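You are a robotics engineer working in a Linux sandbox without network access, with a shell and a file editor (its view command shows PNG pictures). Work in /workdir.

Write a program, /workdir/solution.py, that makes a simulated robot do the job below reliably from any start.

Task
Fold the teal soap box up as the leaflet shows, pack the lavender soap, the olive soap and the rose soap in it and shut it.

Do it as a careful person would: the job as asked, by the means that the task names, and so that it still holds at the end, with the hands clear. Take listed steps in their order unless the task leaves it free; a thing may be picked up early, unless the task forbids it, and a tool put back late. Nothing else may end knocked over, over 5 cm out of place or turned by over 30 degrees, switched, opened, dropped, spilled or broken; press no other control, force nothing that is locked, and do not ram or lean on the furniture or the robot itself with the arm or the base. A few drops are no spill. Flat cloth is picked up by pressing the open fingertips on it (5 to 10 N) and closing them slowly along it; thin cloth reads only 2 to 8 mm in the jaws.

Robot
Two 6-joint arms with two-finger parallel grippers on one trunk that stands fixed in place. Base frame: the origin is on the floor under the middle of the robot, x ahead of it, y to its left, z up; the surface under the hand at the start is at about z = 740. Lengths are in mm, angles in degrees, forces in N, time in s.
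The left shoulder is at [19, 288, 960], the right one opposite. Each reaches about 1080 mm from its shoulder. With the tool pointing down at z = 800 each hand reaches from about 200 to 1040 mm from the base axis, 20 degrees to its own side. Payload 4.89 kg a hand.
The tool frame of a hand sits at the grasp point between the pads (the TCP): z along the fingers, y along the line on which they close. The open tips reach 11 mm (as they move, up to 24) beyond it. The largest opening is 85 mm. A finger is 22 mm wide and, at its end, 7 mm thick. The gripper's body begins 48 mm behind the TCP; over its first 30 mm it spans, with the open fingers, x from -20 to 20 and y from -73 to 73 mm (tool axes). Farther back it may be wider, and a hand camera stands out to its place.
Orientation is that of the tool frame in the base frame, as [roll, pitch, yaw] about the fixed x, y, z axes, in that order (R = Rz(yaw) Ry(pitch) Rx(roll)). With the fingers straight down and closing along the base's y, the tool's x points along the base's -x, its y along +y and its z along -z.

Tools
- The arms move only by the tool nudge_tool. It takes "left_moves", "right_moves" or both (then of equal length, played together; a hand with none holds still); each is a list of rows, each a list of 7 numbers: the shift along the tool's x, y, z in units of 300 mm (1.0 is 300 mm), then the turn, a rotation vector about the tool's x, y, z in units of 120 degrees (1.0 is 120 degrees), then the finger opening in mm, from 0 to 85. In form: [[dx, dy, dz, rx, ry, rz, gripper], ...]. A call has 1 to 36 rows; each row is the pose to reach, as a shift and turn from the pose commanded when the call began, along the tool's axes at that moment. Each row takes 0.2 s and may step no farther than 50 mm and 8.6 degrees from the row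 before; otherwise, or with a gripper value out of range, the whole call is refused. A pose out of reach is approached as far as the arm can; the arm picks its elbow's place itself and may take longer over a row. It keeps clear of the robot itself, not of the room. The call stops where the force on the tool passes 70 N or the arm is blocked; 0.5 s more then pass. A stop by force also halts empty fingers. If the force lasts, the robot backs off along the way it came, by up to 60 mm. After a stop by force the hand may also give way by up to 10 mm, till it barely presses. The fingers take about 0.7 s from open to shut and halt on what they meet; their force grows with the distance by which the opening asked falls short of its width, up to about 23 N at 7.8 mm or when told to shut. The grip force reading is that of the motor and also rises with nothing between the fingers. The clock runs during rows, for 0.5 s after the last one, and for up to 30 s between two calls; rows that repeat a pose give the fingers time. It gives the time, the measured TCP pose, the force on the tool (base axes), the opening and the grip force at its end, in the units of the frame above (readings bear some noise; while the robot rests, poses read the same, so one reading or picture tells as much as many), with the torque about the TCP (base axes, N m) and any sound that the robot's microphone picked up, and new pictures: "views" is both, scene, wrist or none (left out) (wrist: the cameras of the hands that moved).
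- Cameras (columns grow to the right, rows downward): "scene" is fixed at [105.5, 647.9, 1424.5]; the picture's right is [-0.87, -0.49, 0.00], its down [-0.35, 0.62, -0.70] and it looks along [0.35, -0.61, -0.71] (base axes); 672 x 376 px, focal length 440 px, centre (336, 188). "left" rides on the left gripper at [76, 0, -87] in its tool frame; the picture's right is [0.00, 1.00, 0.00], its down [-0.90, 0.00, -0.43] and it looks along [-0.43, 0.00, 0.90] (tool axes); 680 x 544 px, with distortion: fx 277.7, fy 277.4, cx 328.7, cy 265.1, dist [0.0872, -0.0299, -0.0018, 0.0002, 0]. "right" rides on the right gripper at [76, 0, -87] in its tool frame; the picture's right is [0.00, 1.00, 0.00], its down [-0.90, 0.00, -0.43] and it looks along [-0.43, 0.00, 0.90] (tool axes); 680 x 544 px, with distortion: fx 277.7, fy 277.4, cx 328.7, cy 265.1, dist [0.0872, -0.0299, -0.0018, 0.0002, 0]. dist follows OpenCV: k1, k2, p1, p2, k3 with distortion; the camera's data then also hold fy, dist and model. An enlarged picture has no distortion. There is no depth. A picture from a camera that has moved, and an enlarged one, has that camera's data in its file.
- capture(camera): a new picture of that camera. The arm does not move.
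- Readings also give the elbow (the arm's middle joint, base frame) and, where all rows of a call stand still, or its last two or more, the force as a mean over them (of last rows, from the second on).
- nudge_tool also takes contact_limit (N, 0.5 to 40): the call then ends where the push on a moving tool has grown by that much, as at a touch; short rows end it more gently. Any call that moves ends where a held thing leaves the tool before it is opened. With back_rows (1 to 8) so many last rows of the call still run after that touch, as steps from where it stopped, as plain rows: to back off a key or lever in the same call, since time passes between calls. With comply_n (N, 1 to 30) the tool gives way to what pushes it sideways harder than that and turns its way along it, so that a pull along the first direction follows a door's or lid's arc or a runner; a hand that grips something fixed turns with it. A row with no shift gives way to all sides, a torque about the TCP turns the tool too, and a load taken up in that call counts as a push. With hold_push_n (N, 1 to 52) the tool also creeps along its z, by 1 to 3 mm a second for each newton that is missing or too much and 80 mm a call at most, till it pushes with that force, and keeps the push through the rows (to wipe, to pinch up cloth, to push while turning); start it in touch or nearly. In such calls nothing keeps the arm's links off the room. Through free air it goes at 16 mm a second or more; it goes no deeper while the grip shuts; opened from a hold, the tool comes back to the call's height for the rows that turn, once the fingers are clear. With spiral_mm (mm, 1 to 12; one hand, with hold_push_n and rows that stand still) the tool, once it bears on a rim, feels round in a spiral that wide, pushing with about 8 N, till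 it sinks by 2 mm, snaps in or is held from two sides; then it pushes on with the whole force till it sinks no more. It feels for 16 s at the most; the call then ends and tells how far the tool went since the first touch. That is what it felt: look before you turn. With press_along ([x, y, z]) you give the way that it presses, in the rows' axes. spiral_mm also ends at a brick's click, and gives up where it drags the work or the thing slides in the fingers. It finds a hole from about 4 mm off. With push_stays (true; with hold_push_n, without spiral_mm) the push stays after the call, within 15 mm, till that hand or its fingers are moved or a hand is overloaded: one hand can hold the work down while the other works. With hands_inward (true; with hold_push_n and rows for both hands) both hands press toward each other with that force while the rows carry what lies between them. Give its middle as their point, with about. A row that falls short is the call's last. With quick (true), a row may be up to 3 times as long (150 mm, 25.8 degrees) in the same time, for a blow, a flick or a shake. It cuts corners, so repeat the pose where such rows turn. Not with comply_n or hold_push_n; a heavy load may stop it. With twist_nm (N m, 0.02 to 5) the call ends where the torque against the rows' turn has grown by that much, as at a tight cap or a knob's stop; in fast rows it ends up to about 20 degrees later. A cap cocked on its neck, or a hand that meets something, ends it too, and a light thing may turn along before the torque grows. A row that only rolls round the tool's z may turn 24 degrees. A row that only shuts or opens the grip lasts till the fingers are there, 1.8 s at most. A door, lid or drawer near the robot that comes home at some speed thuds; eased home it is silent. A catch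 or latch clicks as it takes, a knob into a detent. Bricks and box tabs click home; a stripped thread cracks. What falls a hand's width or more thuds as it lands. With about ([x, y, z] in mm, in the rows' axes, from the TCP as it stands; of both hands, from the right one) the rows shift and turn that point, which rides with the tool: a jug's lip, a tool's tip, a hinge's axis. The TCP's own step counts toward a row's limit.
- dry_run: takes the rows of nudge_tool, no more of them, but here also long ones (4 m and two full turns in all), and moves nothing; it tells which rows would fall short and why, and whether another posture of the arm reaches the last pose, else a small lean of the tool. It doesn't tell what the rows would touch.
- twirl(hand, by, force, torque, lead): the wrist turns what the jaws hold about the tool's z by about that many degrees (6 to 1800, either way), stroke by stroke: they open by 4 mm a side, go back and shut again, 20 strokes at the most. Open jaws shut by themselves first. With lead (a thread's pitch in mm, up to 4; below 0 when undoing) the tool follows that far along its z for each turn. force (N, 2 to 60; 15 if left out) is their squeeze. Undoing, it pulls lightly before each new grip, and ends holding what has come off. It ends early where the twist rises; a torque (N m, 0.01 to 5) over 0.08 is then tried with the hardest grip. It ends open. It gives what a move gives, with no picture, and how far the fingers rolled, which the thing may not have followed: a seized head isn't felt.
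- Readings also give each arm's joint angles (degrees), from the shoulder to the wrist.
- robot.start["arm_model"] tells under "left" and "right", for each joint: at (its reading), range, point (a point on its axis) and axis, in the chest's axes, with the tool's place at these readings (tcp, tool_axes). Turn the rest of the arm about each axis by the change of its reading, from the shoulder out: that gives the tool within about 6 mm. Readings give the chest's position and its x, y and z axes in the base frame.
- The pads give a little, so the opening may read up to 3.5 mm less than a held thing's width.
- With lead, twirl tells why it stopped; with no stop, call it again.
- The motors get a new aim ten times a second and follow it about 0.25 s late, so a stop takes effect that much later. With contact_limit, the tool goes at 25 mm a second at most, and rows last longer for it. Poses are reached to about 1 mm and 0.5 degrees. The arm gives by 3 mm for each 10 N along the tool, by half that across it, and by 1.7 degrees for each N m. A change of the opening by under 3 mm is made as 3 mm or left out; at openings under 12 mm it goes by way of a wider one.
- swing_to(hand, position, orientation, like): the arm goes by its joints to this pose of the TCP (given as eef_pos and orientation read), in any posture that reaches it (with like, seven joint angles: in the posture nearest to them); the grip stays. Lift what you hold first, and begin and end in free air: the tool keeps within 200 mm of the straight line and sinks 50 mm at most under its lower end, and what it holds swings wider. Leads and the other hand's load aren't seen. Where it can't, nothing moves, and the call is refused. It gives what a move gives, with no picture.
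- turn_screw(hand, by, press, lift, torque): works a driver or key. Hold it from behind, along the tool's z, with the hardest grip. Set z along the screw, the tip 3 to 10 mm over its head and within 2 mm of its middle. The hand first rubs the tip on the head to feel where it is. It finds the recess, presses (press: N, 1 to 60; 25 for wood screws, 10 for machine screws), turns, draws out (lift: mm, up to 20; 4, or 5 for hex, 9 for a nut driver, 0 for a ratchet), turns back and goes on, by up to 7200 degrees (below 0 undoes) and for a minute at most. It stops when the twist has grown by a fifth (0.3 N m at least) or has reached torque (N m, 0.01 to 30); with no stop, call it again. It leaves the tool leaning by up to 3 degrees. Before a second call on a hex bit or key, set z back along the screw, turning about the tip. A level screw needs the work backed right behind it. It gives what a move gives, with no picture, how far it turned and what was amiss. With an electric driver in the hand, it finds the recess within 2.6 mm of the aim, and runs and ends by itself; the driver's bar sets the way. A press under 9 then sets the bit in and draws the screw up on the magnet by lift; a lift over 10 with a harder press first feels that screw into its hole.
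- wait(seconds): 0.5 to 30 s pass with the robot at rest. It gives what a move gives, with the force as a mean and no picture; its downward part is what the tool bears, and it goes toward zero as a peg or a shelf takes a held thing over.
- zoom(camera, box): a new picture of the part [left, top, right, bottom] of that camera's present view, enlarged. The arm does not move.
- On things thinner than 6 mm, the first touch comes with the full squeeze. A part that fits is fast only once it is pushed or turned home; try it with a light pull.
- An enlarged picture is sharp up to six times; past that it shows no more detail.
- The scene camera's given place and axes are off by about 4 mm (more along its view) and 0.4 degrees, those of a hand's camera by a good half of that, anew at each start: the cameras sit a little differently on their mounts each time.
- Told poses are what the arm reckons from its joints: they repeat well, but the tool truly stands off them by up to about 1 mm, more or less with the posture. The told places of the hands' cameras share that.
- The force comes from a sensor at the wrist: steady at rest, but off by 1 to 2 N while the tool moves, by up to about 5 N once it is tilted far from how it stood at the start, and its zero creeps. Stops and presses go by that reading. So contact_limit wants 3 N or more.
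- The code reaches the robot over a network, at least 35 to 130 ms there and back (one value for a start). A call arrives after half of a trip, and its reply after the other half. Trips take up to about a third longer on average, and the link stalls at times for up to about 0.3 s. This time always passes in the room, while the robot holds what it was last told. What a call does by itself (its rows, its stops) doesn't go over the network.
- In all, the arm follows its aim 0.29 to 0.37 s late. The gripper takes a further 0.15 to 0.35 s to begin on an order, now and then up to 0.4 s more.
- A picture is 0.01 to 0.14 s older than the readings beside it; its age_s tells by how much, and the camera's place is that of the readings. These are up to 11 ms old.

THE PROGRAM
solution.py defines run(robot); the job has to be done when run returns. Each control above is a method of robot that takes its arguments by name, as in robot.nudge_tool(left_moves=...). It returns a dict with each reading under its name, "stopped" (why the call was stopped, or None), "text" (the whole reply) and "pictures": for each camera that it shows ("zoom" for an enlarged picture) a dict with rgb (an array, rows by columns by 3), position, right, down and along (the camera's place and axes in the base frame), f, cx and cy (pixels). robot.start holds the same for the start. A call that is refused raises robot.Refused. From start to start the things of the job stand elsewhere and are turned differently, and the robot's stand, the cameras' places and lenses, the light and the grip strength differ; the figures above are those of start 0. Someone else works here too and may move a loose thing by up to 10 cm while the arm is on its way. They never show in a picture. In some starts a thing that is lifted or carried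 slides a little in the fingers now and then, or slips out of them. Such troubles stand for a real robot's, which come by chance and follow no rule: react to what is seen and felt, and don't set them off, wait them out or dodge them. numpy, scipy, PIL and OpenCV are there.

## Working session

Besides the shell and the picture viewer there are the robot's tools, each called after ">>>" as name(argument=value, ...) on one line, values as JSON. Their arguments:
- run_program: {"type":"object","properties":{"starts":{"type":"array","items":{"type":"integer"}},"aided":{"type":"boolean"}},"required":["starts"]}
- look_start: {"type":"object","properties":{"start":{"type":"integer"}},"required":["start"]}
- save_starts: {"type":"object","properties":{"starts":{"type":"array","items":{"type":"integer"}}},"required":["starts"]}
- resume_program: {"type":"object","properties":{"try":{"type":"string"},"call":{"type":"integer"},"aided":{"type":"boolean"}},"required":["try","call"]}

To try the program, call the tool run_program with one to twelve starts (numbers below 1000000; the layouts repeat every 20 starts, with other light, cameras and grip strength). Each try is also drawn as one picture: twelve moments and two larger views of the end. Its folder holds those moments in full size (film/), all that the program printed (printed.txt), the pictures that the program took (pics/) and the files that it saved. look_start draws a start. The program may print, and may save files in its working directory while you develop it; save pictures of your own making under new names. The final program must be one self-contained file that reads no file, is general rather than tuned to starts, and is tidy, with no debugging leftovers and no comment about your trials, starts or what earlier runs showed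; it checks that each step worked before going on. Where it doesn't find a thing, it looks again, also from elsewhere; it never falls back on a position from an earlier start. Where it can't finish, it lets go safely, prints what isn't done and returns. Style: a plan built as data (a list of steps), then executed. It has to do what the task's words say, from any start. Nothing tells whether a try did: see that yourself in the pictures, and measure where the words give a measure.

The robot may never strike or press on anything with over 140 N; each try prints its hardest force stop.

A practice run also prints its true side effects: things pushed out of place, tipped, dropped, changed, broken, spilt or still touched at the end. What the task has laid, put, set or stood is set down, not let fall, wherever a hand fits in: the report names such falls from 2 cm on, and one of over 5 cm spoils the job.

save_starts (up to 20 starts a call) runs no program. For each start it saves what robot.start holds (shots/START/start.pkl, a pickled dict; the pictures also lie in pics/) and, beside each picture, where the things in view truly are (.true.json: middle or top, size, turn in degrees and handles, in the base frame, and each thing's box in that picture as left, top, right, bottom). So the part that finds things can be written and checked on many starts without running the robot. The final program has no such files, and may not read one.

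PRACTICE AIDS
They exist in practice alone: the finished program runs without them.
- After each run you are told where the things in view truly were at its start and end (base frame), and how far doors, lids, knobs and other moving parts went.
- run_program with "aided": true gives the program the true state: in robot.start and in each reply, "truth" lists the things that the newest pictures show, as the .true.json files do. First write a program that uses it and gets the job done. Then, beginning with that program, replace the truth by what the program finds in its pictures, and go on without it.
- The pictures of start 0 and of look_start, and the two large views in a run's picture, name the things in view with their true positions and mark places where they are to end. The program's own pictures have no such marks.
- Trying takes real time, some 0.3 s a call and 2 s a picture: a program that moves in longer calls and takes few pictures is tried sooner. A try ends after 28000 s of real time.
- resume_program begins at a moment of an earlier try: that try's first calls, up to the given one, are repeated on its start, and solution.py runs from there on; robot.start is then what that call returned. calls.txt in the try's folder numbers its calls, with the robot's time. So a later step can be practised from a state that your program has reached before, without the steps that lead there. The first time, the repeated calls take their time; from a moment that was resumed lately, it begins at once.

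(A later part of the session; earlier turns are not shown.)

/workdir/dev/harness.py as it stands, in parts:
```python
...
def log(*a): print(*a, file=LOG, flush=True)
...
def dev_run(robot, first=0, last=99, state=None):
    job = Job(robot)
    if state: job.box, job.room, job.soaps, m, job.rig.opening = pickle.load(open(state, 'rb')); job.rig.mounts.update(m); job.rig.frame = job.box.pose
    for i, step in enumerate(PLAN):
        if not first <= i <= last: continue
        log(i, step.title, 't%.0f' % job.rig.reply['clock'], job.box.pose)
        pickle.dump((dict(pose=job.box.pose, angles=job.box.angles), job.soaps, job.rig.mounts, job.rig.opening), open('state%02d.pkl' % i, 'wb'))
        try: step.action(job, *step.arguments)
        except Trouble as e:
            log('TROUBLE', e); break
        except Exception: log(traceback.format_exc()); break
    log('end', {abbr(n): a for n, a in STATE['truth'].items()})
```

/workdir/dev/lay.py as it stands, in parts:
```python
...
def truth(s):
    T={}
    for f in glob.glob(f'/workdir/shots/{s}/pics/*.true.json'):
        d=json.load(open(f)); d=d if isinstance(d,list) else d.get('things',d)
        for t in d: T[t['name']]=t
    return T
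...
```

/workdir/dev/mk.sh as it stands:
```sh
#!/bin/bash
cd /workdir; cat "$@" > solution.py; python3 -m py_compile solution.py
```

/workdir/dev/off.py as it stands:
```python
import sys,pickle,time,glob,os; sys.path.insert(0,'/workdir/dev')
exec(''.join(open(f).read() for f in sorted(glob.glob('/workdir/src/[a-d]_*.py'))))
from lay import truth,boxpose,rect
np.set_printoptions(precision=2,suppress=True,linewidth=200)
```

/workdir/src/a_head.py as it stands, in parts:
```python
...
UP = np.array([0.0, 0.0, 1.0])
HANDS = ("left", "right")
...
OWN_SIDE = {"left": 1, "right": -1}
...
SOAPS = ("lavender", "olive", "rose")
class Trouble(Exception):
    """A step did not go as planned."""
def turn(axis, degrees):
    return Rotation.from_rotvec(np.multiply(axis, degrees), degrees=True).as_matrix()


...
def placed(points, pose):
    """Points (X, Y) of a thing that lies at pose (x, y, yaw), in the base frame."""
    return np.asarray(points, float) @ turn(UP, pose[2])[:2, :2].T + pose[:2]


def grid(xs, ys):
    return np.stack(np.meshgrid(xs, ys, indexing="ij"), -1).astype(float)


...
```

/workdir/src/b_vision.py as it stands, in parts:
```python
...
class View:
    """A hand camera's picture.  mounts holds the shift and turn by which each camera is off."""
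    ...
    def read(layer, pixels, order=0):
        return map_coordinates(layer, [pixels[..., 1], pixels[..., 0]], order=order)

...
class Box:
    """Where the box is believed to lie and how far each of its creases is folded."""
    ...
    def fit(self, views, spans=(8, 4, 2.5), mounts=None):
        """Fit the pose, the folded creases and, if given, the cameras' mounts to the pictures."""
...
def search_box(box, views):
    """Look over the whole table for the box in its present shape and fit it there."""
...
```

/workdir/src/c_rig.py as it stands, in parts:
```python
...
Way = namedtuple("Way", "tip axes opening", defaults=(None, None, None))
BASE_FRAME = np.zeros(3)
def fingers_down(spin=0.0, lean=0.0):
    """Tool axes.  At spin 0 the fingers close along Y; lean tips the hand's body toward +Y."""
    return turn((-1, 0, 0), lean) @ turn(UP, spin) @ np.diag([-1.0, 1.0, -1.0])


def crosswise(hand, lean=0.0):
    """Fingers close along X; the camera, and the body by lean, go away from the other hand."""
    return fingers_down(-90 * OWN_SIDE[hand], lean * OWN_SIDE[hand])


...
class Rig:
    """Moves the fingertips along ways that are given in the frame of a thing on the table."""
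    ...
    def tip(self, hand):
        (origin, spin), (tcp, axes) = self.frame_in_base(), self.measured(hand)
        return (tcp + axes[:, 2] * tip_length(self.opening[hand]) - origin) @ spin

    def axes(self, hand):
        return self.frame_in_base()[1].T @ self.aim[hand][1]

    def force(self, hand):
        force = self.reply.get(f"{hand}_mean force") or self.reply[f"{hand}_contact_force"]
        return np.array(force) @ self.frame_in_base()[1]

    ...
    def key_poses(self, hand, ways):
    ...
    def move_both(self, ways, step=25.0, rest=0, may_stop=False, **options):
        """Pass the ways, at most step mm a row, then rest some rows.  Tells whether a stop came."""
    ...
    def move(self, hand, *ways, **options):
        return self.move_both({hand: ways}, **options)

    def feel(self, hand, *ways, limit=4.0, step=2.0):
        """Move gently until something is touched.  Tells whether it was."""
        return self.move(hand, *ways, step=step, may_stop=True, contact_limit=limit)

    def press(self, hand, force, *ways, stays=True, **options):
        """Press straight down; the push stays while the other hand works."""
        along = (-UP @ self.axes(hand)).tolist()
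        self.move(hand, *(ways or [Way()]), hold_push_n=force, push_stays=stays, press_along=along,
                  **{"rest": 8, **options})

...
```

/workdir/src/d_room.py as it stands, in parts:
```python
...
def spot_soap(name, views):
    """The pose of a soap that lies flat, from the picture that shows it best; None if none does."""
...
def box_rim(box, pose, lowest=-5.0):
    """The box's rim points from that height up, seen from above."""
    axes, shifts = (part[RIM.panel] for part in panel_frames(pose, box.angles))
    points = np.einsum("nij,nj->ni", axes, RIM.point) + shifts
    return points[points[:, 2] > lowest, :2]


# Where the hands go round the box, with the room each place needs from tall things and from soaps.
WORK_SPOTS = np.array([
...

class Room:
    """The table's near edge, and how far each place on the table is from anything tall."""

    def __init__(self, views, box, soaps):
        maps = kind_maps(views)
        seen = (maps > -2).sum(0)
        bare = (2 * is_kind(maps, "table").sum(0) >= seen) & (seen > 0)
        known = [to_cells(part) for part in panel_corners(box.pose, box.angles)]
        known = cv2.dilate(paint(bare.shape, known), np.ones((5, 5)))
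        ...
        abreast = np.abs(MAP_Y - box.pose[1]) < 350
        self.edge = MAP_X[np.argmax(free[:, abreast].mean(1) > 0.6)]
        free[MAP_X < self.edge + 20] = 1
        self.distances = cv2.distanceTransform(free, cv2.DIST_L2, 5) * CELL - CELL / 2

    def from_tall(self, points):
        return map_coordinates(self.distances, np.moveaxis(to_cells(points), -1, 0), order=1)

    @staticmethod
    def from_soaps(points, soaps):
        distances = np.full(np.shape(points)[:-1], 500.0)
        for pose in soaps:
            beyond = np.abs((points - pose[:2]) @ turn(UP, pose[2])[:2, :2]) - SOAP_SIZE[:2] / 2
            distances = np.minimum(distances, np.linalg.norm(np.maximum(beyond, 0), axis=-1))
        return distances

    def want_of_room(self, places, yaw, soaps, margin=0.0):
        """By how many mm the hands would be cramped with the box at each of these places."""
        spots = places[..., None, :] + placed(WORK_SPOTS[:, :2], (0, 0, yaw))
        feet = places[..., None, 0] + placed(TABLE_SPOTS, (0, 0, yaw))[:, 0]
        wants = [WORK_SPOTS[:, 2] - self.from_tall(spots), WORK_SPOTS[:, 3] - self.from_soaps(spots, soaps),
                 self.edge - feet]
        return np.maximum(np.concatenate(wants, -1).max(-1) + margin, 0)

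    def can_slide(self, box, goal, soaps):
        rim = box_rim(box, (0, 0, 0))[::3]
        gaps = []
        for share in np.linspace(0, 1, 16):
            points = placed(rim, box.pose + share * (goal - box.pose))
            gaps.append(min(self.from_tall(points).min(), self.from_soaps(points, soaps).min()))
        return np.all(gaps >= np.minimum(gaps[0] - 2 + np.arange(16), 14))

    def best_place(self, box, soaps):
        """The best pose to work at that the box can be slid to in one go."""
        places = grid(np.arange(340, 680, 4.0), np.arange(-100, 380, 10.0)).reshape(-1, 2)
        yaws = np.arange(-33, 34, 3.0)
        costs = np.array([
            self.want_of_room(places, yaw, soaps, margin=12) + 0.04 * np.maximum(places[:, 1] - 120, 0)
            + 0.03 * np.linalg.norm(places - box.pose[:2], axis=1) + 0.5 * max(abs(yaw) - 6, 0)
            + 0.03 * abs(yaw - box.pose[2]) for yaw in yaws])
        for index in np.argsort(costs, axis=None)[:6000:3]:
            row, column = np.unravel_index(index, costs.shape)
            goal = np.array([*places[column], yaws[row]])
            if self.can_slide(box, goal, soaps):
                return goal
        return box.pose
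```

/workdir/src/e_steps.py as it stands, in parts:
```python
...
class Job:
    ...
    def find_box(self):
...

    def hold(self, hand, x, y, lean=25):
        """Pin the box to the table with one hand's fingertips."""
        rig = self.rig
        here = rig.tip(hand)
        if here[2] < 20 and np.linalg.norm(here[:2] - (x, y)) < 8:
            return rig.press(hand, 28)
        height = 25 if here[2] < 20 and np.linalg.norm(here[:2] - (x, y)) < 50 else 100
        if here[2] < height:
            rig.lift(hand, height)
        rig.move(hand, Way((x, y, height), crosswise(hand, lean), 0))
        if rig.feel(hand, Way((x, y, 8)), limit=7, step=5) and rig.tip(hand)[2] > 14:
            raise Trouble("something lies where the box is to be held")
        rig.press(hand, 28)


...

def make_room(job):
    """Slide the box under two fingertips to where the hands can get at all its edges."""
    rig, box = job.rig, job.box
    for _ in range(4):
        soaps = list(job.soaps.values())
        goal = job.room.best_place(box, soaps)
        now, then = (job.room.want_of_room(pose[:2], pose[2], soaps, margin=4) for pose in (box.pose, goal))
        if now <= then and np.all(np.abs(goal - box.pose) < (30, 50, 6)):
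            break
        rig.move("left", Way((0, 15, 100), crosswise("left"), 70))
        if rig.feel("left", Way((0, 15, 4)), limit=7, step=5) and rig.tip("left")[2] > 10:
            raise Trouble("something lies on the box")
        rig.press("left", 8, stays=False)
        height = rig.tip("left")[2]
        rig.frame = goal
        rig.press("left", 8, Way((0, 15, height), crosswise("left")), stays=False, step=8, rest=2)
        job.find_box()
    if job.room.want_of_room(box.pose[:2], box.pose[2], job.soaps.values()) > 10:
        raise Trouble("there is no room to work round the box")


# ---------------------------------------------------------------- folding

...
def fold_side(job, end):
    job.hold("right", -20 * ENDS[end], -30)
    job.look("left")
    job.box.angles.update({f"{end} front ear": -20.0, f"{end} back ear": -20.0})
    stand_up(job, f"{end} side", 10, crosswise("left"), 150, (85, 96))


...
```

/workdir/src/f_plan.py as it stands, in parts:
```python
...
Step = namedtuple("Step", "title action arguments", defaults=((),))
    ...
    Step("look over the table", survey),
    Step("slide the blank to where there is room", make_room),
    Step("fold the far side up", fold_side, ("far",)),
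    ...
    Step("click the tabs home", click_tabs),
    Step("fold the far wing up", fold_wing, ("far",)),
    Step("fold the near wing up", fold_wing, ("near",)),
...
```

>>> run_program(starts=[6,15], aided=true)

```text
start 6: the program ran to its end; ended at 30 s after 18 calls; force stops 0; side effects: none; picture: runs/028_start6/film.png
truly, at the start (base frame, mm): teal soap box middle [522.0, 85.0, 741.0], turned -18.0 degrees; lavender soap middle [437.0, -147.0, 749.0], turned 102.0 degrees; teal soap box inside top [522.0, 87.0, 743.0], turned -18.0 degrees; olive soap middle [412.0, -274.0, 749.0], turned -109.0 degrees; rose soap middle [636.0, -92.0, 749.0], turned 17.0 degrees; box leaflet middle [828.0, 243.0, 873.0], turned -103.0 degrees; teal soap box right lid wing middle [687.0, 228.0, 741.0], turned to 0.0 degrees (shut 90.0, open 0.0); teal soap box right back ear middle [668.0, 136.0, 741.0], turned to 0.0 degrees (shut 90.0, open 0.0); teal soap box lid middle [578.0, 260.0, 741.0], turned to -0.0 degrees (shut 90.0, open 0.0); teal soap box back wall middle [550.0, 175.0, 741.0], turned to -0.0 degrees (shut 90.0, open 0.0); teal soap box lid flap middle [603.0, 340.0, 741.0], turned to 0.0 degrees (shut 90.0, open 0.0); teal soap box right side middle [640.0, 47.0, 741.0], turned to 0.0 degrees (shut 90.0, open 0.0); teal soap box left lid wing middle [470.0, 297.0, 741.0], turned to 0.0 degrees (shut 90.0, open 0.0); teal soap box left back ear middle [432.0, 212.0, 741.0], turned to 0.0 degrees (shut 90.0, open 0.0); teal soap box right front ear middle [610.0, -45.0, 741.0], turned to -0.0 degrees (shut 90.0, open 0.0); teal soap box left side middle [403.0, 123.0, 741.0], turned to 0.0 degrees (shut 90.0, open 0.0)
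truly, at the end (base frame, mm): teal soap box middle [491.0, 118.0, 742.0], turned -14.0 degrees; lavender soap middle [437.0, -147.0, 749.0], turned 102.0 degrees; teal soap box inside top [491.0, 119.0, 743.0], turned -14.0 degrees; olive soap middle [412.0, -274.0, 749.0], turned -109.0 degrees; rose soap middle [636.0, -92.0, 749.0], turned 17.0 degrees; teal soap box back wall middle [514.0, 209.0, 742.0], turned to -0.0 degrees (shut 90.0, open 0.0); teal soap box left side middle [370.0, 147.0, 742.0], turned to 0.0 degrees (shut 90.0, open 0.0); teal soap box front wall middle [468.0, 26.0, 742.0], turned to 0.0 degrees (shut 90.0, open 0.0); teal soap box left back ear middle [393.0, 238.0, 742.0], turned to 0.0 degrees (shut 90.0, open 0.0); teal soap box wall top middle [462.0, 1.0, 742.0], turned to -0.0 degrees (shut 90.0, open 0.0); teal soap box right side middle [612.0, 88.0, 742.0], turned to 0.0 degrees (shut 90.0, open 0.0); teal soap box left front ear middle [347.0, 53.0, 742.0], turned to 0.0 degrees (shut 90.0, open 0.0); teal soap box inner wall middle [456.0, -24.0, 742.0], turned to -0.0 degrees (shut 90.0, open 0.0); teal soap box right back ear middle [634.0, 179.0, 742.0], turned to 0.0 degrees (shut 90.0, open 0.0); teal soap box lid middle [535.0, 295.0, 742.0], turned to -0.0 degrees (shut 90.0, open 0.0); teal soap box right front ear middle [588.0, -6.0, 742.0], turned to 0.0 degrees (shut 90.0, open 0.0)
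truly, parts that move: teal soap box right lid wing turns from 90 (shut) to 0 (open) degrees: 0 at the start, 0 to 0 on the way, 0 at the end; teal soap box right back ear turns from 90 (shut) to 0 (open) degrees: 0 at the start, 0 to 0 on the way, 0 at the end; teal soap box lid turns from 90 (shut) to 0 (open) degrees: -0 at the start, -0 to -0 on the way, -0 at the end; teal soap box back wall turns from 90 (shut) to 0 (open) degrees: -0 at the start, -0 to -0 on the way, -0 at the end; teal soap box lid flap turns from 90 (shut) to 0 (open) degrees: 0 at the start, 0 to 0 on the way, 0 at the end; teal soap box right side turns from 90 (shut) to 0 (open) degrees: 0 at the start, 0 to 0 on the way, 0 at the end; teal soap box left lid wing turns from 90 (shut) to 0 (open) degrees: 0 at the start, 0 to 0 on the way, 0 at the end; teal soap box left back ear turns from 90 (shut) to 0 (open) degrees: 0 at the start, 0 to 0 on the way, 0 at the end

start 15: the program ran to its end; ended at 225 s after 89 calls; force stops 0; side effects: wr gift box is still touched; picture: runs/028_start15/film.png
truly, at the start (base frame, mm): teal soap box middle [475.0, 259.0, 741.0], turned 15.0 degrees; lavender soap middle [327.0, -66.0, 749.0], turned 169.0 degrees; teal soap box inside top [475.0, 260.0, 743.0], turned 15.0 degrees; olive soap middle [364.0, -239.0, 749.0], turned -33.0 degrees; rose soap middle [440.0, 18.0, 749.0], turned 112.0 degrees; teal soap box right back ear middle [572.0, 380.0, 741.0], turned to 0.0 degrees (shut 90.0, open 0.0); teal soap box right lid wing middle [539.0, 467.0, 741.0], turned to 0.0 degrees (shut 90.0, open 0.0); teal soap box right side middle [595.0, 290.0, 741.0], turned to 0.0 degrees (shut 90.0, open 0.0); teal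 soap box back wall middle [451.0, 350.0, 741.0], turned to -0.0 degrees (shut 90.0, open 0.0); teal soap box lid middle [429.0, 436.0, 741.0], turned to 0.0 degrees (shut 90.0, open 0.0); teal soap box lid flap middle [408.0, 518.0, 741.0], turned to 0.0 degrees (shut 90.0, open 0.0); teal soap box right front ear middle [620.0, 196.0, 741.0], turned to -0.0 degrees (shut 90.0, open 0.0); teal soap box inner wall middle [512.0, 118.0, 741.0], turned to 0.0 degrees (shut 90.0, open 0.0); box leaflet middle [785.0, 103.0, 873.0], turned -107.0 degrees; teal soap box wall top middle [506.0, 142.0, 741.0], turned to -0.0 degrees (shut 90.0, open 0.0); teal soap box left lid wing middle [318.0, 410.0, 741.0], turned to 0.0 degrees (shut 90.0, open 0.0)
truly, at the end (base frame, mm): teal soap box middle [479.0, 279.0, 741.0], turned 11.0 degrees; teal soap box inside top [478.0, 281.0, 743.0], turned 11.0 degrees; olive soap middle [364.0, -239.0, 749.0], turned -33.0 degrees; rose soap middle [440.0, 18.0, 749.0], turned 112.0 degrees; teal soap box front wall middle [497.0, 187.0, 742.0], turned to 0.0 degrees (shut 90.0, open 0.0); teal soap box left back ear middle [354.0, 350.0, 764.0], turned to -13.1 degrees (shut 90.0, open 0.0); teal soap box wall top middle [502.0, 162.0, 742.0], turned to -0.0 degrees (shut 90.0, open 0.0); teal soap box right side middle [580.0, 300.0, 764.0], turned to 86.8 degrees (shut 90.0, open 0.0); teal soap box right front ear middle [604.0, 206.0, 764.0], turned to -12.2 degrees (shut 90.0, open 0.0); teal soap box inner wall middle [507.0, 137.0, 742.0], turned to -0.0 degrees (shut 90.0, open 0.0); teal soap box left lid wing middle [331.0, 440.0, 742.0], turned to 0.0 degrees (shut 90.0, open 0.0); teal soap box left side middle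 [378.0, 259.0, 764.0], turned to 87.4 degrees (shut 90.0, open 0.0); teal soap box back wall middle [460.0, 372.0, 741.0], turned to 0.0 degrees (shut 90.0, open 0.0); teal soap box left front ear middle [391.0, 164.0, 764.0], turned to -13.0 degrees (shut 90.0, open 0.0); teal soap box right back ear middle [567.0, 392.0, 764.0], turned to -12.3 degrees (shut 90.0, open 0.0); teal soap box lid middle [443.0, 459.0, 741.0], turned to -0.0 degrees (shut 90.0, open 0.0)
truly, parts that move: teal soap box right back ear turns from 90 (shut) to 0 (open) degrees: 0 at the start, -27.2 to 0 on the way, -12.3 at the end; teal soap box right lid wing turns from 90 (shut) to 0 (open) degrees: 0 at the start, 0 to 0 on the way, 0 at the end; teal soap box right side turns from 90 (shut) to 0 (open) degrees: 0 at the start, 0 to 145.8 on the way, 86.8 at the end; teal soap box back wall turns from 90 (shut) to 0 (open) degrees: -0 at the start, -0 to -0 on the way, 0 at the end; teal soap box lid turns from 90 (shut) to 0 (open) degrees: 0 at the start, 0 to 0 on the way, -0 at the end; teal soap box lid flap turns from 90 (shut) to 0 (open) degrees: 0 at the start, 0 to 0 on the way, -0 at the end; teal soap box right front ear turns from 90 (shut) to 0 (open) degrees: -0 at the start, -27.2 to -0 on the way, -12.2 at the end; teal soap box inner wall turns from 90 (shut) to 0 (open) degrees: 0 at the start, 0 to 0 on the way, -0 at the end
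```

```bash
cd /workdir; cat > dev/last.sh <<'E'
#!/bin/bash
n=${1:-$(ls /workdir/runs | tail -1 | cut -c1-3)}
for d in /workdir/runs/${n}*; do echo "== $(basename $d)"; sed "s/  */ /g; s/'//g; s/\[ /[/g; s/np.float64//g" $d/log.txt | cut -c1-230; done
E
dev/last.sh; cut -c1-260 runs/028_start6/calls.txt | tail -7
```

```text
== 028_start15
0 look over the table t0 [0. 0. 0.]
1 slide the blank to where there is room t15 [474.1 258. 14.6]
2 fold the far side up t52 [474.5 277.1 11.6]
 L13 0.97 e[-1.4 -0.8 0. ] 
 L14 0.82 e[-1.6 -0.4 0.1] fs=82/83.0 ffe-20/-1 fbe-19/-1
 L15 0.96 e[-1.3 -1.1 0.1] fs=86/86.8 ffe-20/-12
3 fold the near side up t138 [474.7 277.9 11.7]
 L16 0.96 e[-1.2 -0.5 0.1] ffe-20/-12
 L17 0.82 e[-1.2 -0.6 -0.2] ns=84/83.0 nfe-20/-1 nbe-17/-1 ffe-20/-12
 L18 0.95 e[-1.3 -0.1 0.3] ns=88/87.4 nfe-20/-13 ffe-20/-12
4 fold the near back ear in t219 [477.7 278.9 11.2]
 L19 0.95 e[-1.2 -0.1 0.3] nbe=-14/-13.1 nfe-20/-13 ffe-20/-12
 text: ["left hand out of reach, approached as far as the arm can: row 11 (row 11: the arm would meet the robots body; short by 6.0 mm and 0.0 degrees)"]
TROUBLE a move ended early (out of reach)
end {iw: -0.0, lid: -0.0, wt: -0.0, flap: -0.0, FW: 0.0, fw: 0.0, ffe: -12.2, bw: 0.0, fbe: -12.3, nw: 0.0, nfe: -13.1, nbe: -13.1, ns: 87.4, fs: 86.8}
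== 028_start6
0 look over the table t0 [0. 0. 0.]
1 slide the blank to where there is room t14 [522.3 84.5 -17.6]
 stopped in row 3 (left hand): the held thing left the tool; the commanded pose is now the measured one
TROUBLE a move ended early (stopped in row 3 (left hand): the held thing left the tool; the commanded pose is now the measured one)
end {iw: 0.0, lid: -0.0, wt: -0.0, flap: 0.0, FW: -0.0, fw: 0.0, ffe: -0.0, bw: -0.0, fbe: 0.0, nw: 0.0, nfe: -0.0}
12 14.2 s capture
13 14.3 s capture
14 19.3 s nudge_tool
15 24.1 s nudge_tool
16 26.6 s nudge_tool
17 29.3 s nudge_tool
18 30.4 s nudge_tool
```

```bash
cd /workdir; python3 - <<'E'
import re
s=open('src/e_steps.py').read()
a=s.index('        rig.move("left", Way((0, 15, 100)'); b=s.index('        job.find_box()')
s=s[:a]+'''        for hand, y in DRAG_SPOTS.items():
            job.hold(hand, 0, y, force=8)
        heights = {hand: rig.tip(hand)[2] for hand in HANDS}
        rig.frame = goal
        rig.move_both({hand: [Way((0, y, heights[hand]), crosswise(hand, 25))] for hand, y in DRAG_SPOTS.items()},
                      step=6, rest=2, hold_push_n=8, press_along=(-UP @ rig.axes("left")).tolist())
        log("drag",goal,rig.force("left"),rig.force("right"),rig.tip("left"),rig.tip("right"))
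'''+s[b:]
s=s.replace('def make_room(job)','DRAG_SPOTS = {"right": -15, "left": 170}\n\n\ndef make_room(job)').replace('x, y, lean=25):','x, y, lean=25, force=28):').replace('rig.press(hand, 28)','rig.press(hand, force)')
open('src/e_steps.py','w').write(s)
E
cat > /tmp/x.py <<'E'
import re
def run(robot):
    dev_run(robot,0,1)
    g=Rig(robot); g.opening={h:0 for h in HANDS}
    g.move_both({'left':[Way((*g.tip('left')[:2],330)),Way((450,300,330),crosswise('left'),0)],'right':[Way((*g.tip('right')[:2],330)),Way((450,-330,330),crosswise('right'),0)]},step=40)
    def dry(h,ways):
        here,facing=g.aim[h]
        rows=[[*((p-here)@facing/300).tolist(),*(Rotation.from_matrix(facing.T@R).as_rotvec(degrees=True)/120).tolist(),0.] for p,R,o in g.key_poses(h,ways)[1:]]
        return robot.dry_run(**{h+'_moves':rows})['text']
    first=True
    for h,tag,R,z in [('left','cw0',crosswise('left'),0),('left','cw0 z90',crosswise('left'),90),('left','cw15 z230',crosswise('left',15),230),('left','cw25',crosswise('left',25),5),('left','cw45',crosswise('left',45),40),('left','spin0',fingers_down(),0),('left','spin0 z280',fingers_down(),280),('left','cw x15',turn((0,1,0),15)@crosswise('left'),0),('right','R cw0',crosswise('right'),0),('right','R spin0',fingers_down(),0),('right','R spin-90',fingers_down(-90),0)]:
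        out=[]
        for y in range(0,601,60):
            yy=y*OWN_SIDE[h]
            t=dry(h,[Way((520,yy,z),R)]+[Way((x,yy,z)) for x in range(420,139,-10)])
            if first and y==360: log(t[:700]); first=False
            m=re.search(r'row (\d+)',t)
            out.append('-' if not m else 430-10*(int(m.group(1))-1))
        log(tag,out)
E
dev/mk.sh src/*.py dev/harness.py /tmp/x.py
```

```text
(no output)
```

>>> run_program(starts=[6])

```text
start 6: the program crashed; ended at 79 s after 38 calls; force stops 0; side effects: none; picture: runs/029_start6/film.png
truly, at the start (base frame, mm): teal soap box middle [522.0, 85.0, 741.0], turned -18.0 degrees; lavender soap middle [437.0, -147.0, 749.0], turned 102.0 degrees; teal soap box inside top [522.0, 87.0, 743.0], turned -18.0 degrees; olive soap middle [412.0, -274.0, 749.0], turned -109.0 degrees; rose soap middle [636.0, -92.0, 749.0], turned 17.0 degrees; box leaflet middle [828.0, 243.0, 873.0], turned -103.0 degrees; teal soap box right lid wing middle [687.0, 228.0, 741.0], turned to 0.0 degrees (shut 90.0, open 0.0); teal soap box right back ear middle [668.0, 136.0, 741.0], turned to 0.0 degrees (shut 90.0, open 0.0); teal soap box lid middle [578.0, 260.0, 741.0], turned to -0.0 degrees (shut 90.0, open 0.0); teal soap box back wall middle [550.0, 175.0, 741.0], turned to -0.0 degrees (shut 90.0, open 0.0); teal soap box lid flap middle [603.0, 340.0, 741.0], turned to 0.0 degrees (shut 90.0, open 0.0); teal soap box right side middle [640.0, 47.0, 741.0], turned to 0.0 degrees (shut 90.0, open 0.0); teal soap box left lid wing middle [470.0, 297.0, 741.0], turned to 0.0 degrees (shut 90.0, open 0.0); teal soap box left back ear middle [432.0, 212.0, 741.0], turned to 0.0 degrees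 (shut 90.0, open 0.0); teal soap box right front ear middle [610.0, -45.0, 741.0], turned to -0.0 degrees (shut 90.0, open 0.0); teal soap box left side middle [403.0, 123.0, 741.0], turned to 0.0 degrees (shut 90.0, open 0.0)
truly, at the end (base frame, mm): teal soap box middle [483.0, 121.0, 742.0], turned -2.0 degrees; lavender soap middle [437.0, -147.0, 749.0], turned 102.0 degrees; teal soap box inside top [483.0, 122.0, 743.0], turned -2.0 degrees; olive soap middle [412.0, -274.0, 749.0], turned -109.0 degrees; rose soap middle [636.0, -92.0, 749.0], turned 17.0 degrees; teal soap box lid flap middle [494.0, 388.0, 742.0], turned to 0.0 degrees (shut 90.0, open 0.0); teal soap box right lid wing middle [604.0, 302.0, 742.0], turned to 0.0 degrees (shut 90.0, open 0.0); teal soap box inner wall middle [476.0, -25.0, 742.0], turned to -0.0 degrees (shut 90.0, open 0.0); teal soap box lid middle [490.0, 304.0, 742.0], turned to -0.0 degrees (shut 90.0, open 0.0); teal soap box wall top middle [477.0, 0.0, 742.0], turned to -0.0 degrees (shut 90.0, open 0.0); teal soap box front wall middle [479.0, 26.0, 742.0], turned to 0.0 degrees (shut 90.0, open 0.0); teal soap box left front ear middle [354.0, 29.0, 742.0], turned to 0.0 degrees (shut 90.0, open 0.0); teal soap box right back ear middle [610.0, 209.0, 742.0], turned to 0.0 degrees (shut 90.0, open 0.0); teal soap box right front ear middle [602.0, 19.0, 742.0], turned to 0.0 degrees (shut 90.0, open 0.0); teal soap box left lid wing middle [377.0, 311.0, 742.0], turned to 0.0 degrees (shut 90.0, open 0.0); teal soap box back wall middle [487.0, 215.0, 742.0], turned to 0.0 degrees (shut 90.0, open 0.0)
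truly, parts that move: teal soap box right lid wing turns from 90 (shut) to 0 (open) degrees: 0 at the start, 0 to 0 on the way, 0 at the end; teal soap box right back ear turns from 90 (shut) to 0 (open) degrees: 0 at the start, 0 to 0 on the way, 0 at the end; teal soap box lid turns from 90 (shut) to 0 (open) degrees: -0 at the start, -0 to -0 on the way, -0 at the end; teal soap box back wall turns from 90 (shut) to 0 (open) degrees: -0 at the start, -0 to -0 on the way, 0 at the end; teal soap box lid flap turns from 90 (shut) to 0 (open) degrees: 0 at the start, 0 to 0 on the way, 0 at the end; teal soap box right side turns from 90 (shut) to 0 (open) degrees: 0 at the start, 0 to 0 on the way, 0 at the end; teal soap box left lid wing turns from 90 (shut) to 0 (open) degrees: 0 at the start, 0 to 0 on the way, 0 at the end; teal soap box left back ear turns from 90 (shut) to 0 (open) degrees: 0 at the start, 0 to 0 on the way, 0 at the end
Traceback (most recent call last):
  File "solution.py", line 1163, in run
    g.move_both({'left':[Way((*g.tip('left')[:2],330)),Way((450,300,330),crosswise('left'),0)],'right':[Way((*g.tip('right')[:2],330)),Way((450,-330,330),crosswise('right'),0)]},step=40)
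    ~~~~~~~~~~~^^^^^^^^^^^^^^^^^^^^^^^^^^^^^^^^^^^^^^^^^^^^^^^^^^^^^^^^^^^^^^^^^^^^^^^^^^^^^^^^^^^^^^^^^^^^^^^^^^^^^^^^^^^^^^^^^^^^^^^^^^^^^^^^^^^^^^^^^^^^^^^^^^^^^^^^^^^^^^^^^^^^^^^^^^^
  File "solution.py", line 1138, in _b
    try: return _both(self, ways, **kw)
                ~~~~~^^^^^^^^^^^^^^^^^^
  File "solution.py", line 459, in move_both
    raise Trouble(f"a move ended early ({stopped})")
<run_path>.Trouble: a move ended early (out of reach)
```

```bash
cd /workdir; dev/last.sh
```

```text
== 029_start6
0 look over the table t0 [0. 0. 0.]
1 slide the blank to where there is room t14 [522.3 84.5 -17.6]
drag [480. 120. 3.] [4.4 -0.9 7.8] [0.1 -2.8 7.6] [2. 169.7 6.7] [1.2 -16.1 7.2]
drag [480. 120. 3.] [5.1 -0.3 6.6] [0.8 -1.3 7.7] [2.3 170. 6.9] [1.2 -15.4 7.4]
end {}
 text: [left hand out of reach, approached as far as the arm can: row 11 (row 11: joint 6 at its end (1 is at the shoulder); short by 8.0 mm and 4.0 degrees)]
```

```bash
cd /workdir; sed -i "s/    log('end', {abbr(n): a for n, a in STATE\['truth'\].items()})/&\n    return job/" dev/harness.py
python3 - <<'E'
s=open('/tmp/x.py').read()
s=s.replace("    dev_run(robot,0,1)\n    g=Rig(robot); g.opening={h:0 for h in HANDS}","    g=dev_run(robot,0,1).rig; g.frame=BASE_FRAME")
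open('/tmp/x.py','w').write(s)
s=open('src/e_steps.py').read()
s=s.replace('''        job.find_box()
    if job.room''','''        job.find_box(); log("   got",box.pose)
    if job.room''').replace('force=8)','force=14)').replace('hold_push_n=8','hold_push_n=14')
open('src/e_steps.py','w').write(s)
E
dev/mk.sh src/*.py dev/harness.py /tmp/x.py
```

```text
(no output)
```

>>> run_program(starts=[6], aided=true)

```text
start 6: the program ran to its end; ended at 140 s after 183 calls; force stops 0; side effects: none; picture: runs/030_start6/film.png
truly, at the start (base frame, mm): teal soap box middle [522.0, 85.0, 741.0], turned -18.0 degrees; lavender soap middle [437.0, -147.0, 749.0], turned 102.0 degrees; teal soap box inside top [522.0, 87.0, 743.0], turned -18.0 degrees; olive soap middle [412.0, -274.0, 749.0], turned -109.0 degrees; rose soap middle [636.0, -92.0, 749.0], turned 17.0 degrees; box leaflet middle [828.0, 243.0, 873.0], turned -103.0 degrees; teal soap box right lid wing middle [687.0, 228.0, 741.0], turned to 0.0 degrees (shut 90.0, open 0.0); teal soap box right back ear middle [668.0, 136.0, 741.0], turned to 0.0 degrees (shut 90.0, open 0.0); teal soap box lid middle [578.0, 260.0, 741.0], turned to -0.0 degrees (shut 90.0, open 0.0); teal soap box back wall middle [550.0, 175.0, 741.0], turned to -0.0 degrees (shut 90.0, open 0.0); teal soap box lid flap middle [603.0, 340.0, 741.0], turned to 0.0 degrees (shut 90.0, open 0.0); teal soap box right side middle [640.0, 47.0, 741.0], turned to 0.0 degrees (shut 90.0, open 0.0); teal soap box left lid wing middle [470.0, 297.0, 741.0], turned to 0.0 degrees (shut 90.0, open 0.0); teal soap box left back ear middle [432.0, 212.0, 741.0], turned to 0.0 degrees (shut 90.0, open 0.0); teal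 soap box right front ear middle [610.0, -45.0, 741.0], turned to -0.0 degrees (shut 90.0, open 0.0); teal soap box left side middle [403.0, 123.0, 741.0], turned to 0.0 degrees (shut 90.0, open 0.0)
truly, at the end (base frame, mm): teal soap box middle [484.0, 121.0, 742.0], turned -3.0 degrees; lavender soap middle [437.0, -147.0, 749.0], turned 102.0 degrees; teal soap box inside top [484.0, 123.0, 743.0], turned -3.0 degrees; olive soap middle [412.0, -274.0, 749.0], turned -109.0 degrees; rose soap middle [636.0, -92.0, 749.0], turned 17.0 degrees; teal soap box lid middle [495.0, 304.0, 742.0], turned to -0.0 degrees (shut 90.0, open 0.0); teal soap box left lid wing middle [381.0, 314.0, 742.0], turned to 0.1 degrees (shut 90.0, open 0.0); teal soap box back wall middle [489.0, 215.0, 742.0], turned to 0.0 degrees (shut 90.0, open 0.0); teal soap box lid flap middle [500.0, 388.0, 742.0], turned to 0.0 degrees (shut 90.0, open 0.0); teal soap box left back ear middle [366.0, 222.0, 742.0], turned to 0.0 degrees (shut 90.0, open 0.0); teal soap box right lid wing middle [609.0, 300.0, 742.0], turned to 0.0 degrees (shut 90.0, open 0.0); teal soap box right back ear middle [613.0, 207.0, 742.0], turned to 0.0 degrees (shut 90.0, open 0.0); teal soap box left side middle [360.0, 129.0, 742.0], turned to 0.0 degrees (shut 90.0, open 0.0); teal soap box right side middle [608.0, 114.0, 742.0], turned to 0.0 degrees (shut 90.0, open 0.0); teal soap box front wall middle [478.0, 27.0, 742.0], turned to 0.0 degrees (shut 90.0, open 0.0)
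truly, parts that move: teal soap box right lid wing turns from 90 (shut) to 0 (open) degrees: 0 at the start, 0 to 0 on the way, 0 at the end; teal soap box right back ear turns from 90 (shut) to 0 (open) degrees: 0 at the start, 0 to 0 on the way, 0 at the end; teal soap box lid turns from 90 (shut) to 0 (open) degrees: -0 at the start, -0 to -0 on the way, -0 at the end; teal soap box back wall turns from 90 (shut) to 0 (open) degrees: -0 at the start, -0 to -0 on the way, 0 at the end; teal soap box lid flap turns from 90 (shut) to 0 (open) degrees: 0 at the start, 0 to 0 on the way, 0 at the end; teal soap box right side turns from 90 (shut) to 0 (open) degrees: 0 at the start, 0 to 0 on the way, 0 at the end; teal soap box left lid wing turns from 90 (shut) to 0 (open) degrees: 0 at the start, 0 to 0.1 on the way, 0.1 at the end; teal soap box left back ear turns from 90 (shut) to 0 (open) degrees: 0 at the start, 0 to 0 on the way, 0 at the end
```

```bash
cd /workdir; dev/last.sh
```

```text
== 030_start6
0 look over the table t0 [0. 0. 0.]
1 slide the blank to where there is room t14 [522.3 84.5 -17.6]
drag [480. 120. 3.] [6.7 -1.4 12.8] [-0.5 -4.7 13.4] [3.1 170.8 6.7] [1.7 -16.6 7.3]
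 got [487.7 119.1 -4.5]
drag [480. 120. 3.] [8.3 -0.3 12.6] [-0.4 -1.8 14.4] [3.7 170.8 6.8] [1.9 -15.5 7.2]
 got [485.1 120.1 -3.4]
drag [480. 120. 3.] [7.5 -0.3 13.2] [-1.3 -1.8 14. ] [4.5 170.4 6.8] [1.5 -15.7 7.2]
 got [484.8 120.5 -3.4]
drag [480. 120. 3.] [8.2 -0.2 13.8] [-1.4 -0.6 13.6] [4.2 170.7 7. ] [1.4 -14.7 7.3]
 got [484. 120.6 -3.3]
end {iw: -0.0, wt: -0.0, lid: -0.0, flap: 0.0, FW: 0.0, fw: 0.0, ffe: 0.0, bw: 0.0, fbe: 0.0, nw: 0.1, nfe: 0.0}
left hand would fall short: row 12, 13, 14, 15, 16, 17, 18, 19, 20, 21, 22, 23, 24, 25, 26, 27, 28, 29, 30 (row 12: the arm would meet the robots body; short by 8.0 mm and 0.0 degrees; no clear posture reaches the last pose from h
cw0 [200, 200, 200, 200, 260, 300, 320, 330, 320, 300, 260]
cw0 z90 [-, -, -, -, 180, 230, 260, 270, 260, 230, 200]
cw15 z230 [-, -, -, -, 170, 220, 260, 240, 220, 200, 200]
cw25 [200, 200, 260, 300, 320, 330, 320, 300, 250, 200, 210]
cw45 [190, 280, 310, 320, 320, 290, 260, 220, 210, 210, 220]
spin0 [170, 170, 170, 190, 260, 300, 320, 330, 320, 300, 260]
spin0 z280 [-, -, -, -, -, 150, 200, 260, 230, 140, -]
cw x15 [180, 180, 180, 180, 190, 230, 250, 260, 250, 230, 190]
R cw0 [190, 190, 190, 190, 260, 300, 320, 320, 320, 300, 260]
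R spin0 [170, 170, 170, 180, 260, 300, 320, 320, 320, 300, 260]
R spin-90 [190, 190, 190, 190, 260, 300, 320, 320, 320, 300, 260]
```

```bash
cd /workdir
python3 - <<'E'
s=open('src/d_room.py').read()
a=s.index('# Where the hands go round'); b=s.index('class Room')
s=s[:a]+'''# What each stage of the work needs round the box.  hands: places with the room wanted there from
# tall things and from soaps.  feet: places where a finger stands on the table.  wrists: places
# over which a wrist comes nearest to the robot.
Needs = namedtuple("Needs", "hands feet wrists")
TRAY_NEEDS = Needs(
    hands=np.array([(160, 10, 54, 34), (-160, 10, 54, 34), (145, 104, 50, 30), (-145, 104, 50, 30),
                    (145, -104, 50, 30), (-145, -104, 50, 30), (0, -190, 70, 40), (0, -280, 75, 0)]),
    feet=np.array([(-171, 10)]), wrists=np.array([(-169, 10), (-145, 143), (-145, -143), (0, -337)]))
LID_NEEDS = Needs(
    hands=np.array([(150, 200, 50, 34), (-150, 200, 50, 34), (0, 300, 75, 40), (0, 400, 80, 0), (0, -200, 75, 0)]),
    feet=np.array([(-158, 200)]), wrists=np.array([(-156, 200), (-97, 355), (0, 308), (0, 520)]))
PEDESTALS = np.array([(60, 420), (60, -420)])
PEDESTAL_RADIUS = 274


'''+s[b:]
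a=s.index('    def want_of_room'); b=s.index('    def can_slide')
s=s[:a]+'''    @staticmethod
    def from_pedestals(points):
        return np.linalg.norm(points[..., None, :] - PEDESTALS, axis=-1).min(-1) - PEDESTAL_RADIUS

    def shortfall(self, needs, places, yaw, soaps, margin=0.0):
        """By how many mm the hands would be cramped with the box at each of these places."""
        hands, feet, wrists = (places[..., None, :] + placed(part[:, :2], (0, 0, yaw)) for part in needs)
        wants = [needs.hands[:, 2] - self.from_tall(hands), needs.hands[:, 3] - self.from_soaps(hands, soaps),
                 self.edge - feet[..., 0], -self.from_pedestals(wrists)]
        return np.maximum(np.concatenate(wants, -1).max(-1) + margin, 0)

'''+s[b:]
a=s.index('    def best_place')
s=s[:a]+'''    def best_place(self, box, stages, soaps):
        """The best pose for these stages, the first above all, that the box can be slid to in one go."""
        places = grid(np.arange(340, 700, 4.0), np.arange(-120, 380, 8.0)).reshape(-1, 2)
        yaws = np.arange(-33, 34, 3.0)
        costs = np.array([
            sum(self.shortfall(needs, places, yaw, soaps, margin=12) * weight for needs, weight in zip(stages, (1, 0.2)))
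            + 0.02 * np.maximum(places[:, 1] - 120, 0) + 0.2 * max(abs(yaw) - 9, 0)
            + 0.02 * np.linalg.norm(places - box.pose[:2], axis=1) + 0.03 * abs(yaw - box.pose[2]) for yaw in yaws])
        rim = box_rim(box, (0, 0, 0))[::4]
        for index in np.argsort(costs, axis=None)[:40000:2]:
            row, column = np.unravel_index(index, costs.shape)
            goal = np.array([*places[column], yaws[row]])
            if self.can_slide(rim, box.pose, goal, soaps):
                return goal
        return box.pose

'''
a=s.index('    def can_slide'); b=s.index('    def best_place')
s=s[:a]+'''    def can_slide(self, rim, start, goal, soaps):
        def gap(share):
            points = placed(rim, start + share * (goal - start))
            return min(self.from_tall(points).min(), self.from_soaps(points, soaps).min())

        return gap(1) > 12 and all(gap(share) > min(gap(0) - 2 + 16 * share, 12) for share in np.arange(1, 16) / 16)

'''+s[b:]
open('src/d_room.py','w').write(s)
s=open('src/e_steps.py').read()
a=s.index('DRAG_SPOTS ='); b=s.index('# ---------------------------------------------------------------- folding')
s=s[:a]+'''def make_room(job, *stages):
    """Slide the box under two fingertips to where the hands can get at its edges."""
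    rig, box, room = job.rig, job.box, job.room
    spots = {"right": -35, "left": 200}

    def shortfall(pose, margin):
        return sum(room.shortfall(needs, pose[:2], pose[2], job.soaps.values(), margin) * weight
                   for needs, weight in zip(stages, (1, 0.2))) + 0.3 * max(abs(pose[2]) - 15, 0)

    job.find_box()
    for _ in range(5):
        goal = room.best_place(box, stages, job.soaps.values())
        if shortfall(box.pose, 3) <= shortfall(goal, 3) + 1:
            break
        rig.move("left", Way((0, 290, 230), crosswise("left")))
        for hand, y in spots.items():
            job.hold(hand, 0, y, lean=0, force=DRAG_FORCE)
        heights = {hand: rig.tip(hand)[2] for hand in HANDS}
        rig.frame = goal
        rig.move_both({hand: [Way((0, y, heights[hand]), crosswise(hand))] for hand, y in spots.items()},
                      step=6, rest=2, hold_push_n=DRAG_FORCE, may_stop=True)
        log("   drag",goal,rig.force("left"),rig.force("right"),rig.tip("left"),rig.tip("right"))
        job.find_box(); log("   got",box.pose,[room.shortfall(n, box.pose[:2], box.pose[2], job.soaps.values()) for n in stages])
    if room.shortfall(stages[0], box.pose[:2], box.pose[2], job.soaps.values()) > 8:
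        raise Trouble("there is no room to work round the box")


DRAG_FORCE = 12


'''+s[b:]
s=s.replace('rig.feel(hand, Way((x, y, 8)), limit=7, step=5)','rig.feel(hand, Way((x, y, 4 + lean / 6)), limit=7, step=5)').replace('crosswise("left"), 150, (85, 96))','crosswise("left"), 160, (85, 96))').replace('front ear": -20.0','front ear": -14.0').replace('back ear": -20.0','back ear": -14.0')
open('src/e_steps.py','w').write(s)
s=open('src/f_plan.py').read()
s=s.replace('room", make_room),','room", make_room, (TRAY_NEEDS, LID_NEEDS)),').replace('    Step("fold the far wing up"','    Step("make room for the work on the lid", make_room, (LID_NEEDS,)),\n    Step("fold the far wing up"')
open('src/f_plan.py','w').write(s)
E
cat > /tmp/m.py <<'E'
exec(open('dev/off.py').read())
for d in sorted(glob.glob('runs/027*')):
    s=int(d.split('start')[1]); M={h:np.zeros(6) for h in HANDS}; T=truth(s)
    V=[View(p,h,M) for h,p in pickle.load(open(d+'/views.pkl','rb'))]
    B=Box(); search_box(B,V[:2]); B.fit(V,mounts=M)
    S={n:spot_soap(n,V) for n in SOAPS}; R=Room(V,B,S); t=time.time(); out=[B.pose]
    for st in [(TRAY_NEEDS,LID_NEEDS)]*2+[(LID_NEEDS,)]:
        if len(st)==1: B.angles.update({n:90. for n in B.angles if any(w in n for w in('side','ear','front wall','top','inner'))})
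        B.pose=R.best_place(B,st,S.values()); out+=[B.pose,[int(R.shortfall(n,B.pose[:2],B.pose[2],S.values(),12))-12 for n in st]]
    print(s,R.edge,*out,'%.1f'%(time.time()-t))
E
python3 /tmp/m.py
```

```text
13 192.0 [361.2  157.44 -19.53] [380. 112. -30.] [-6, 33] [380. 112. -30.] [-6, 33] [492. 104.   6.] [-12] 0.8
15 240.0 [474.38 257.92  14.68] [500. 280.  -3.] [-12, -12] [500. 280.  -3.] [-12, -12] [500. 272.  -3.] [-12] 0.8
17 240.0 [517.53 232.17  30.43] [468. 208.  -9.] [-12, -12] [468. 208.  -9.] [-12, -12] [472. 216.  -9.] [-12] 0.8
2 344.0 [582.33 191.   -32.1 ] [584. 168.  -9.] [-12, -12] [584. 168.  -9.] [-12, -12] [584. 168.  -9.] [-12] 0.8
4 240.0 [400.6   91.92  24.55] [424. 112. -18.] [-12, -12] [424. 112. -18.] [-12, -12] [456. 112.  -9.] [-12] 0.8
6 292.0 [521.99  84.44 -17.56] [468. 120. -15.] [-12, -12] [468. 120. -15.] [-12, -12] [468. 120.  -9.] [-12] 0.8
```

```bash
cd /workdir; python3 - <<'E'
s=open('src/d_room.py').read()
s=s.replace("(0, 400, 80, 0), (0, -200, 75, 0)]),","(0, 400, 80, 0),\n                    (0, -200, 75, 0), (60, 0, 65, 0)]),")
open('src/d_room.py','w').write(s)
E
echo 'def run(robot): dev_run(robot)' > dev/all.py; dev/mk.sh src/*.py dev/harness.py dev/all.py
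```

```text
(no output)
```

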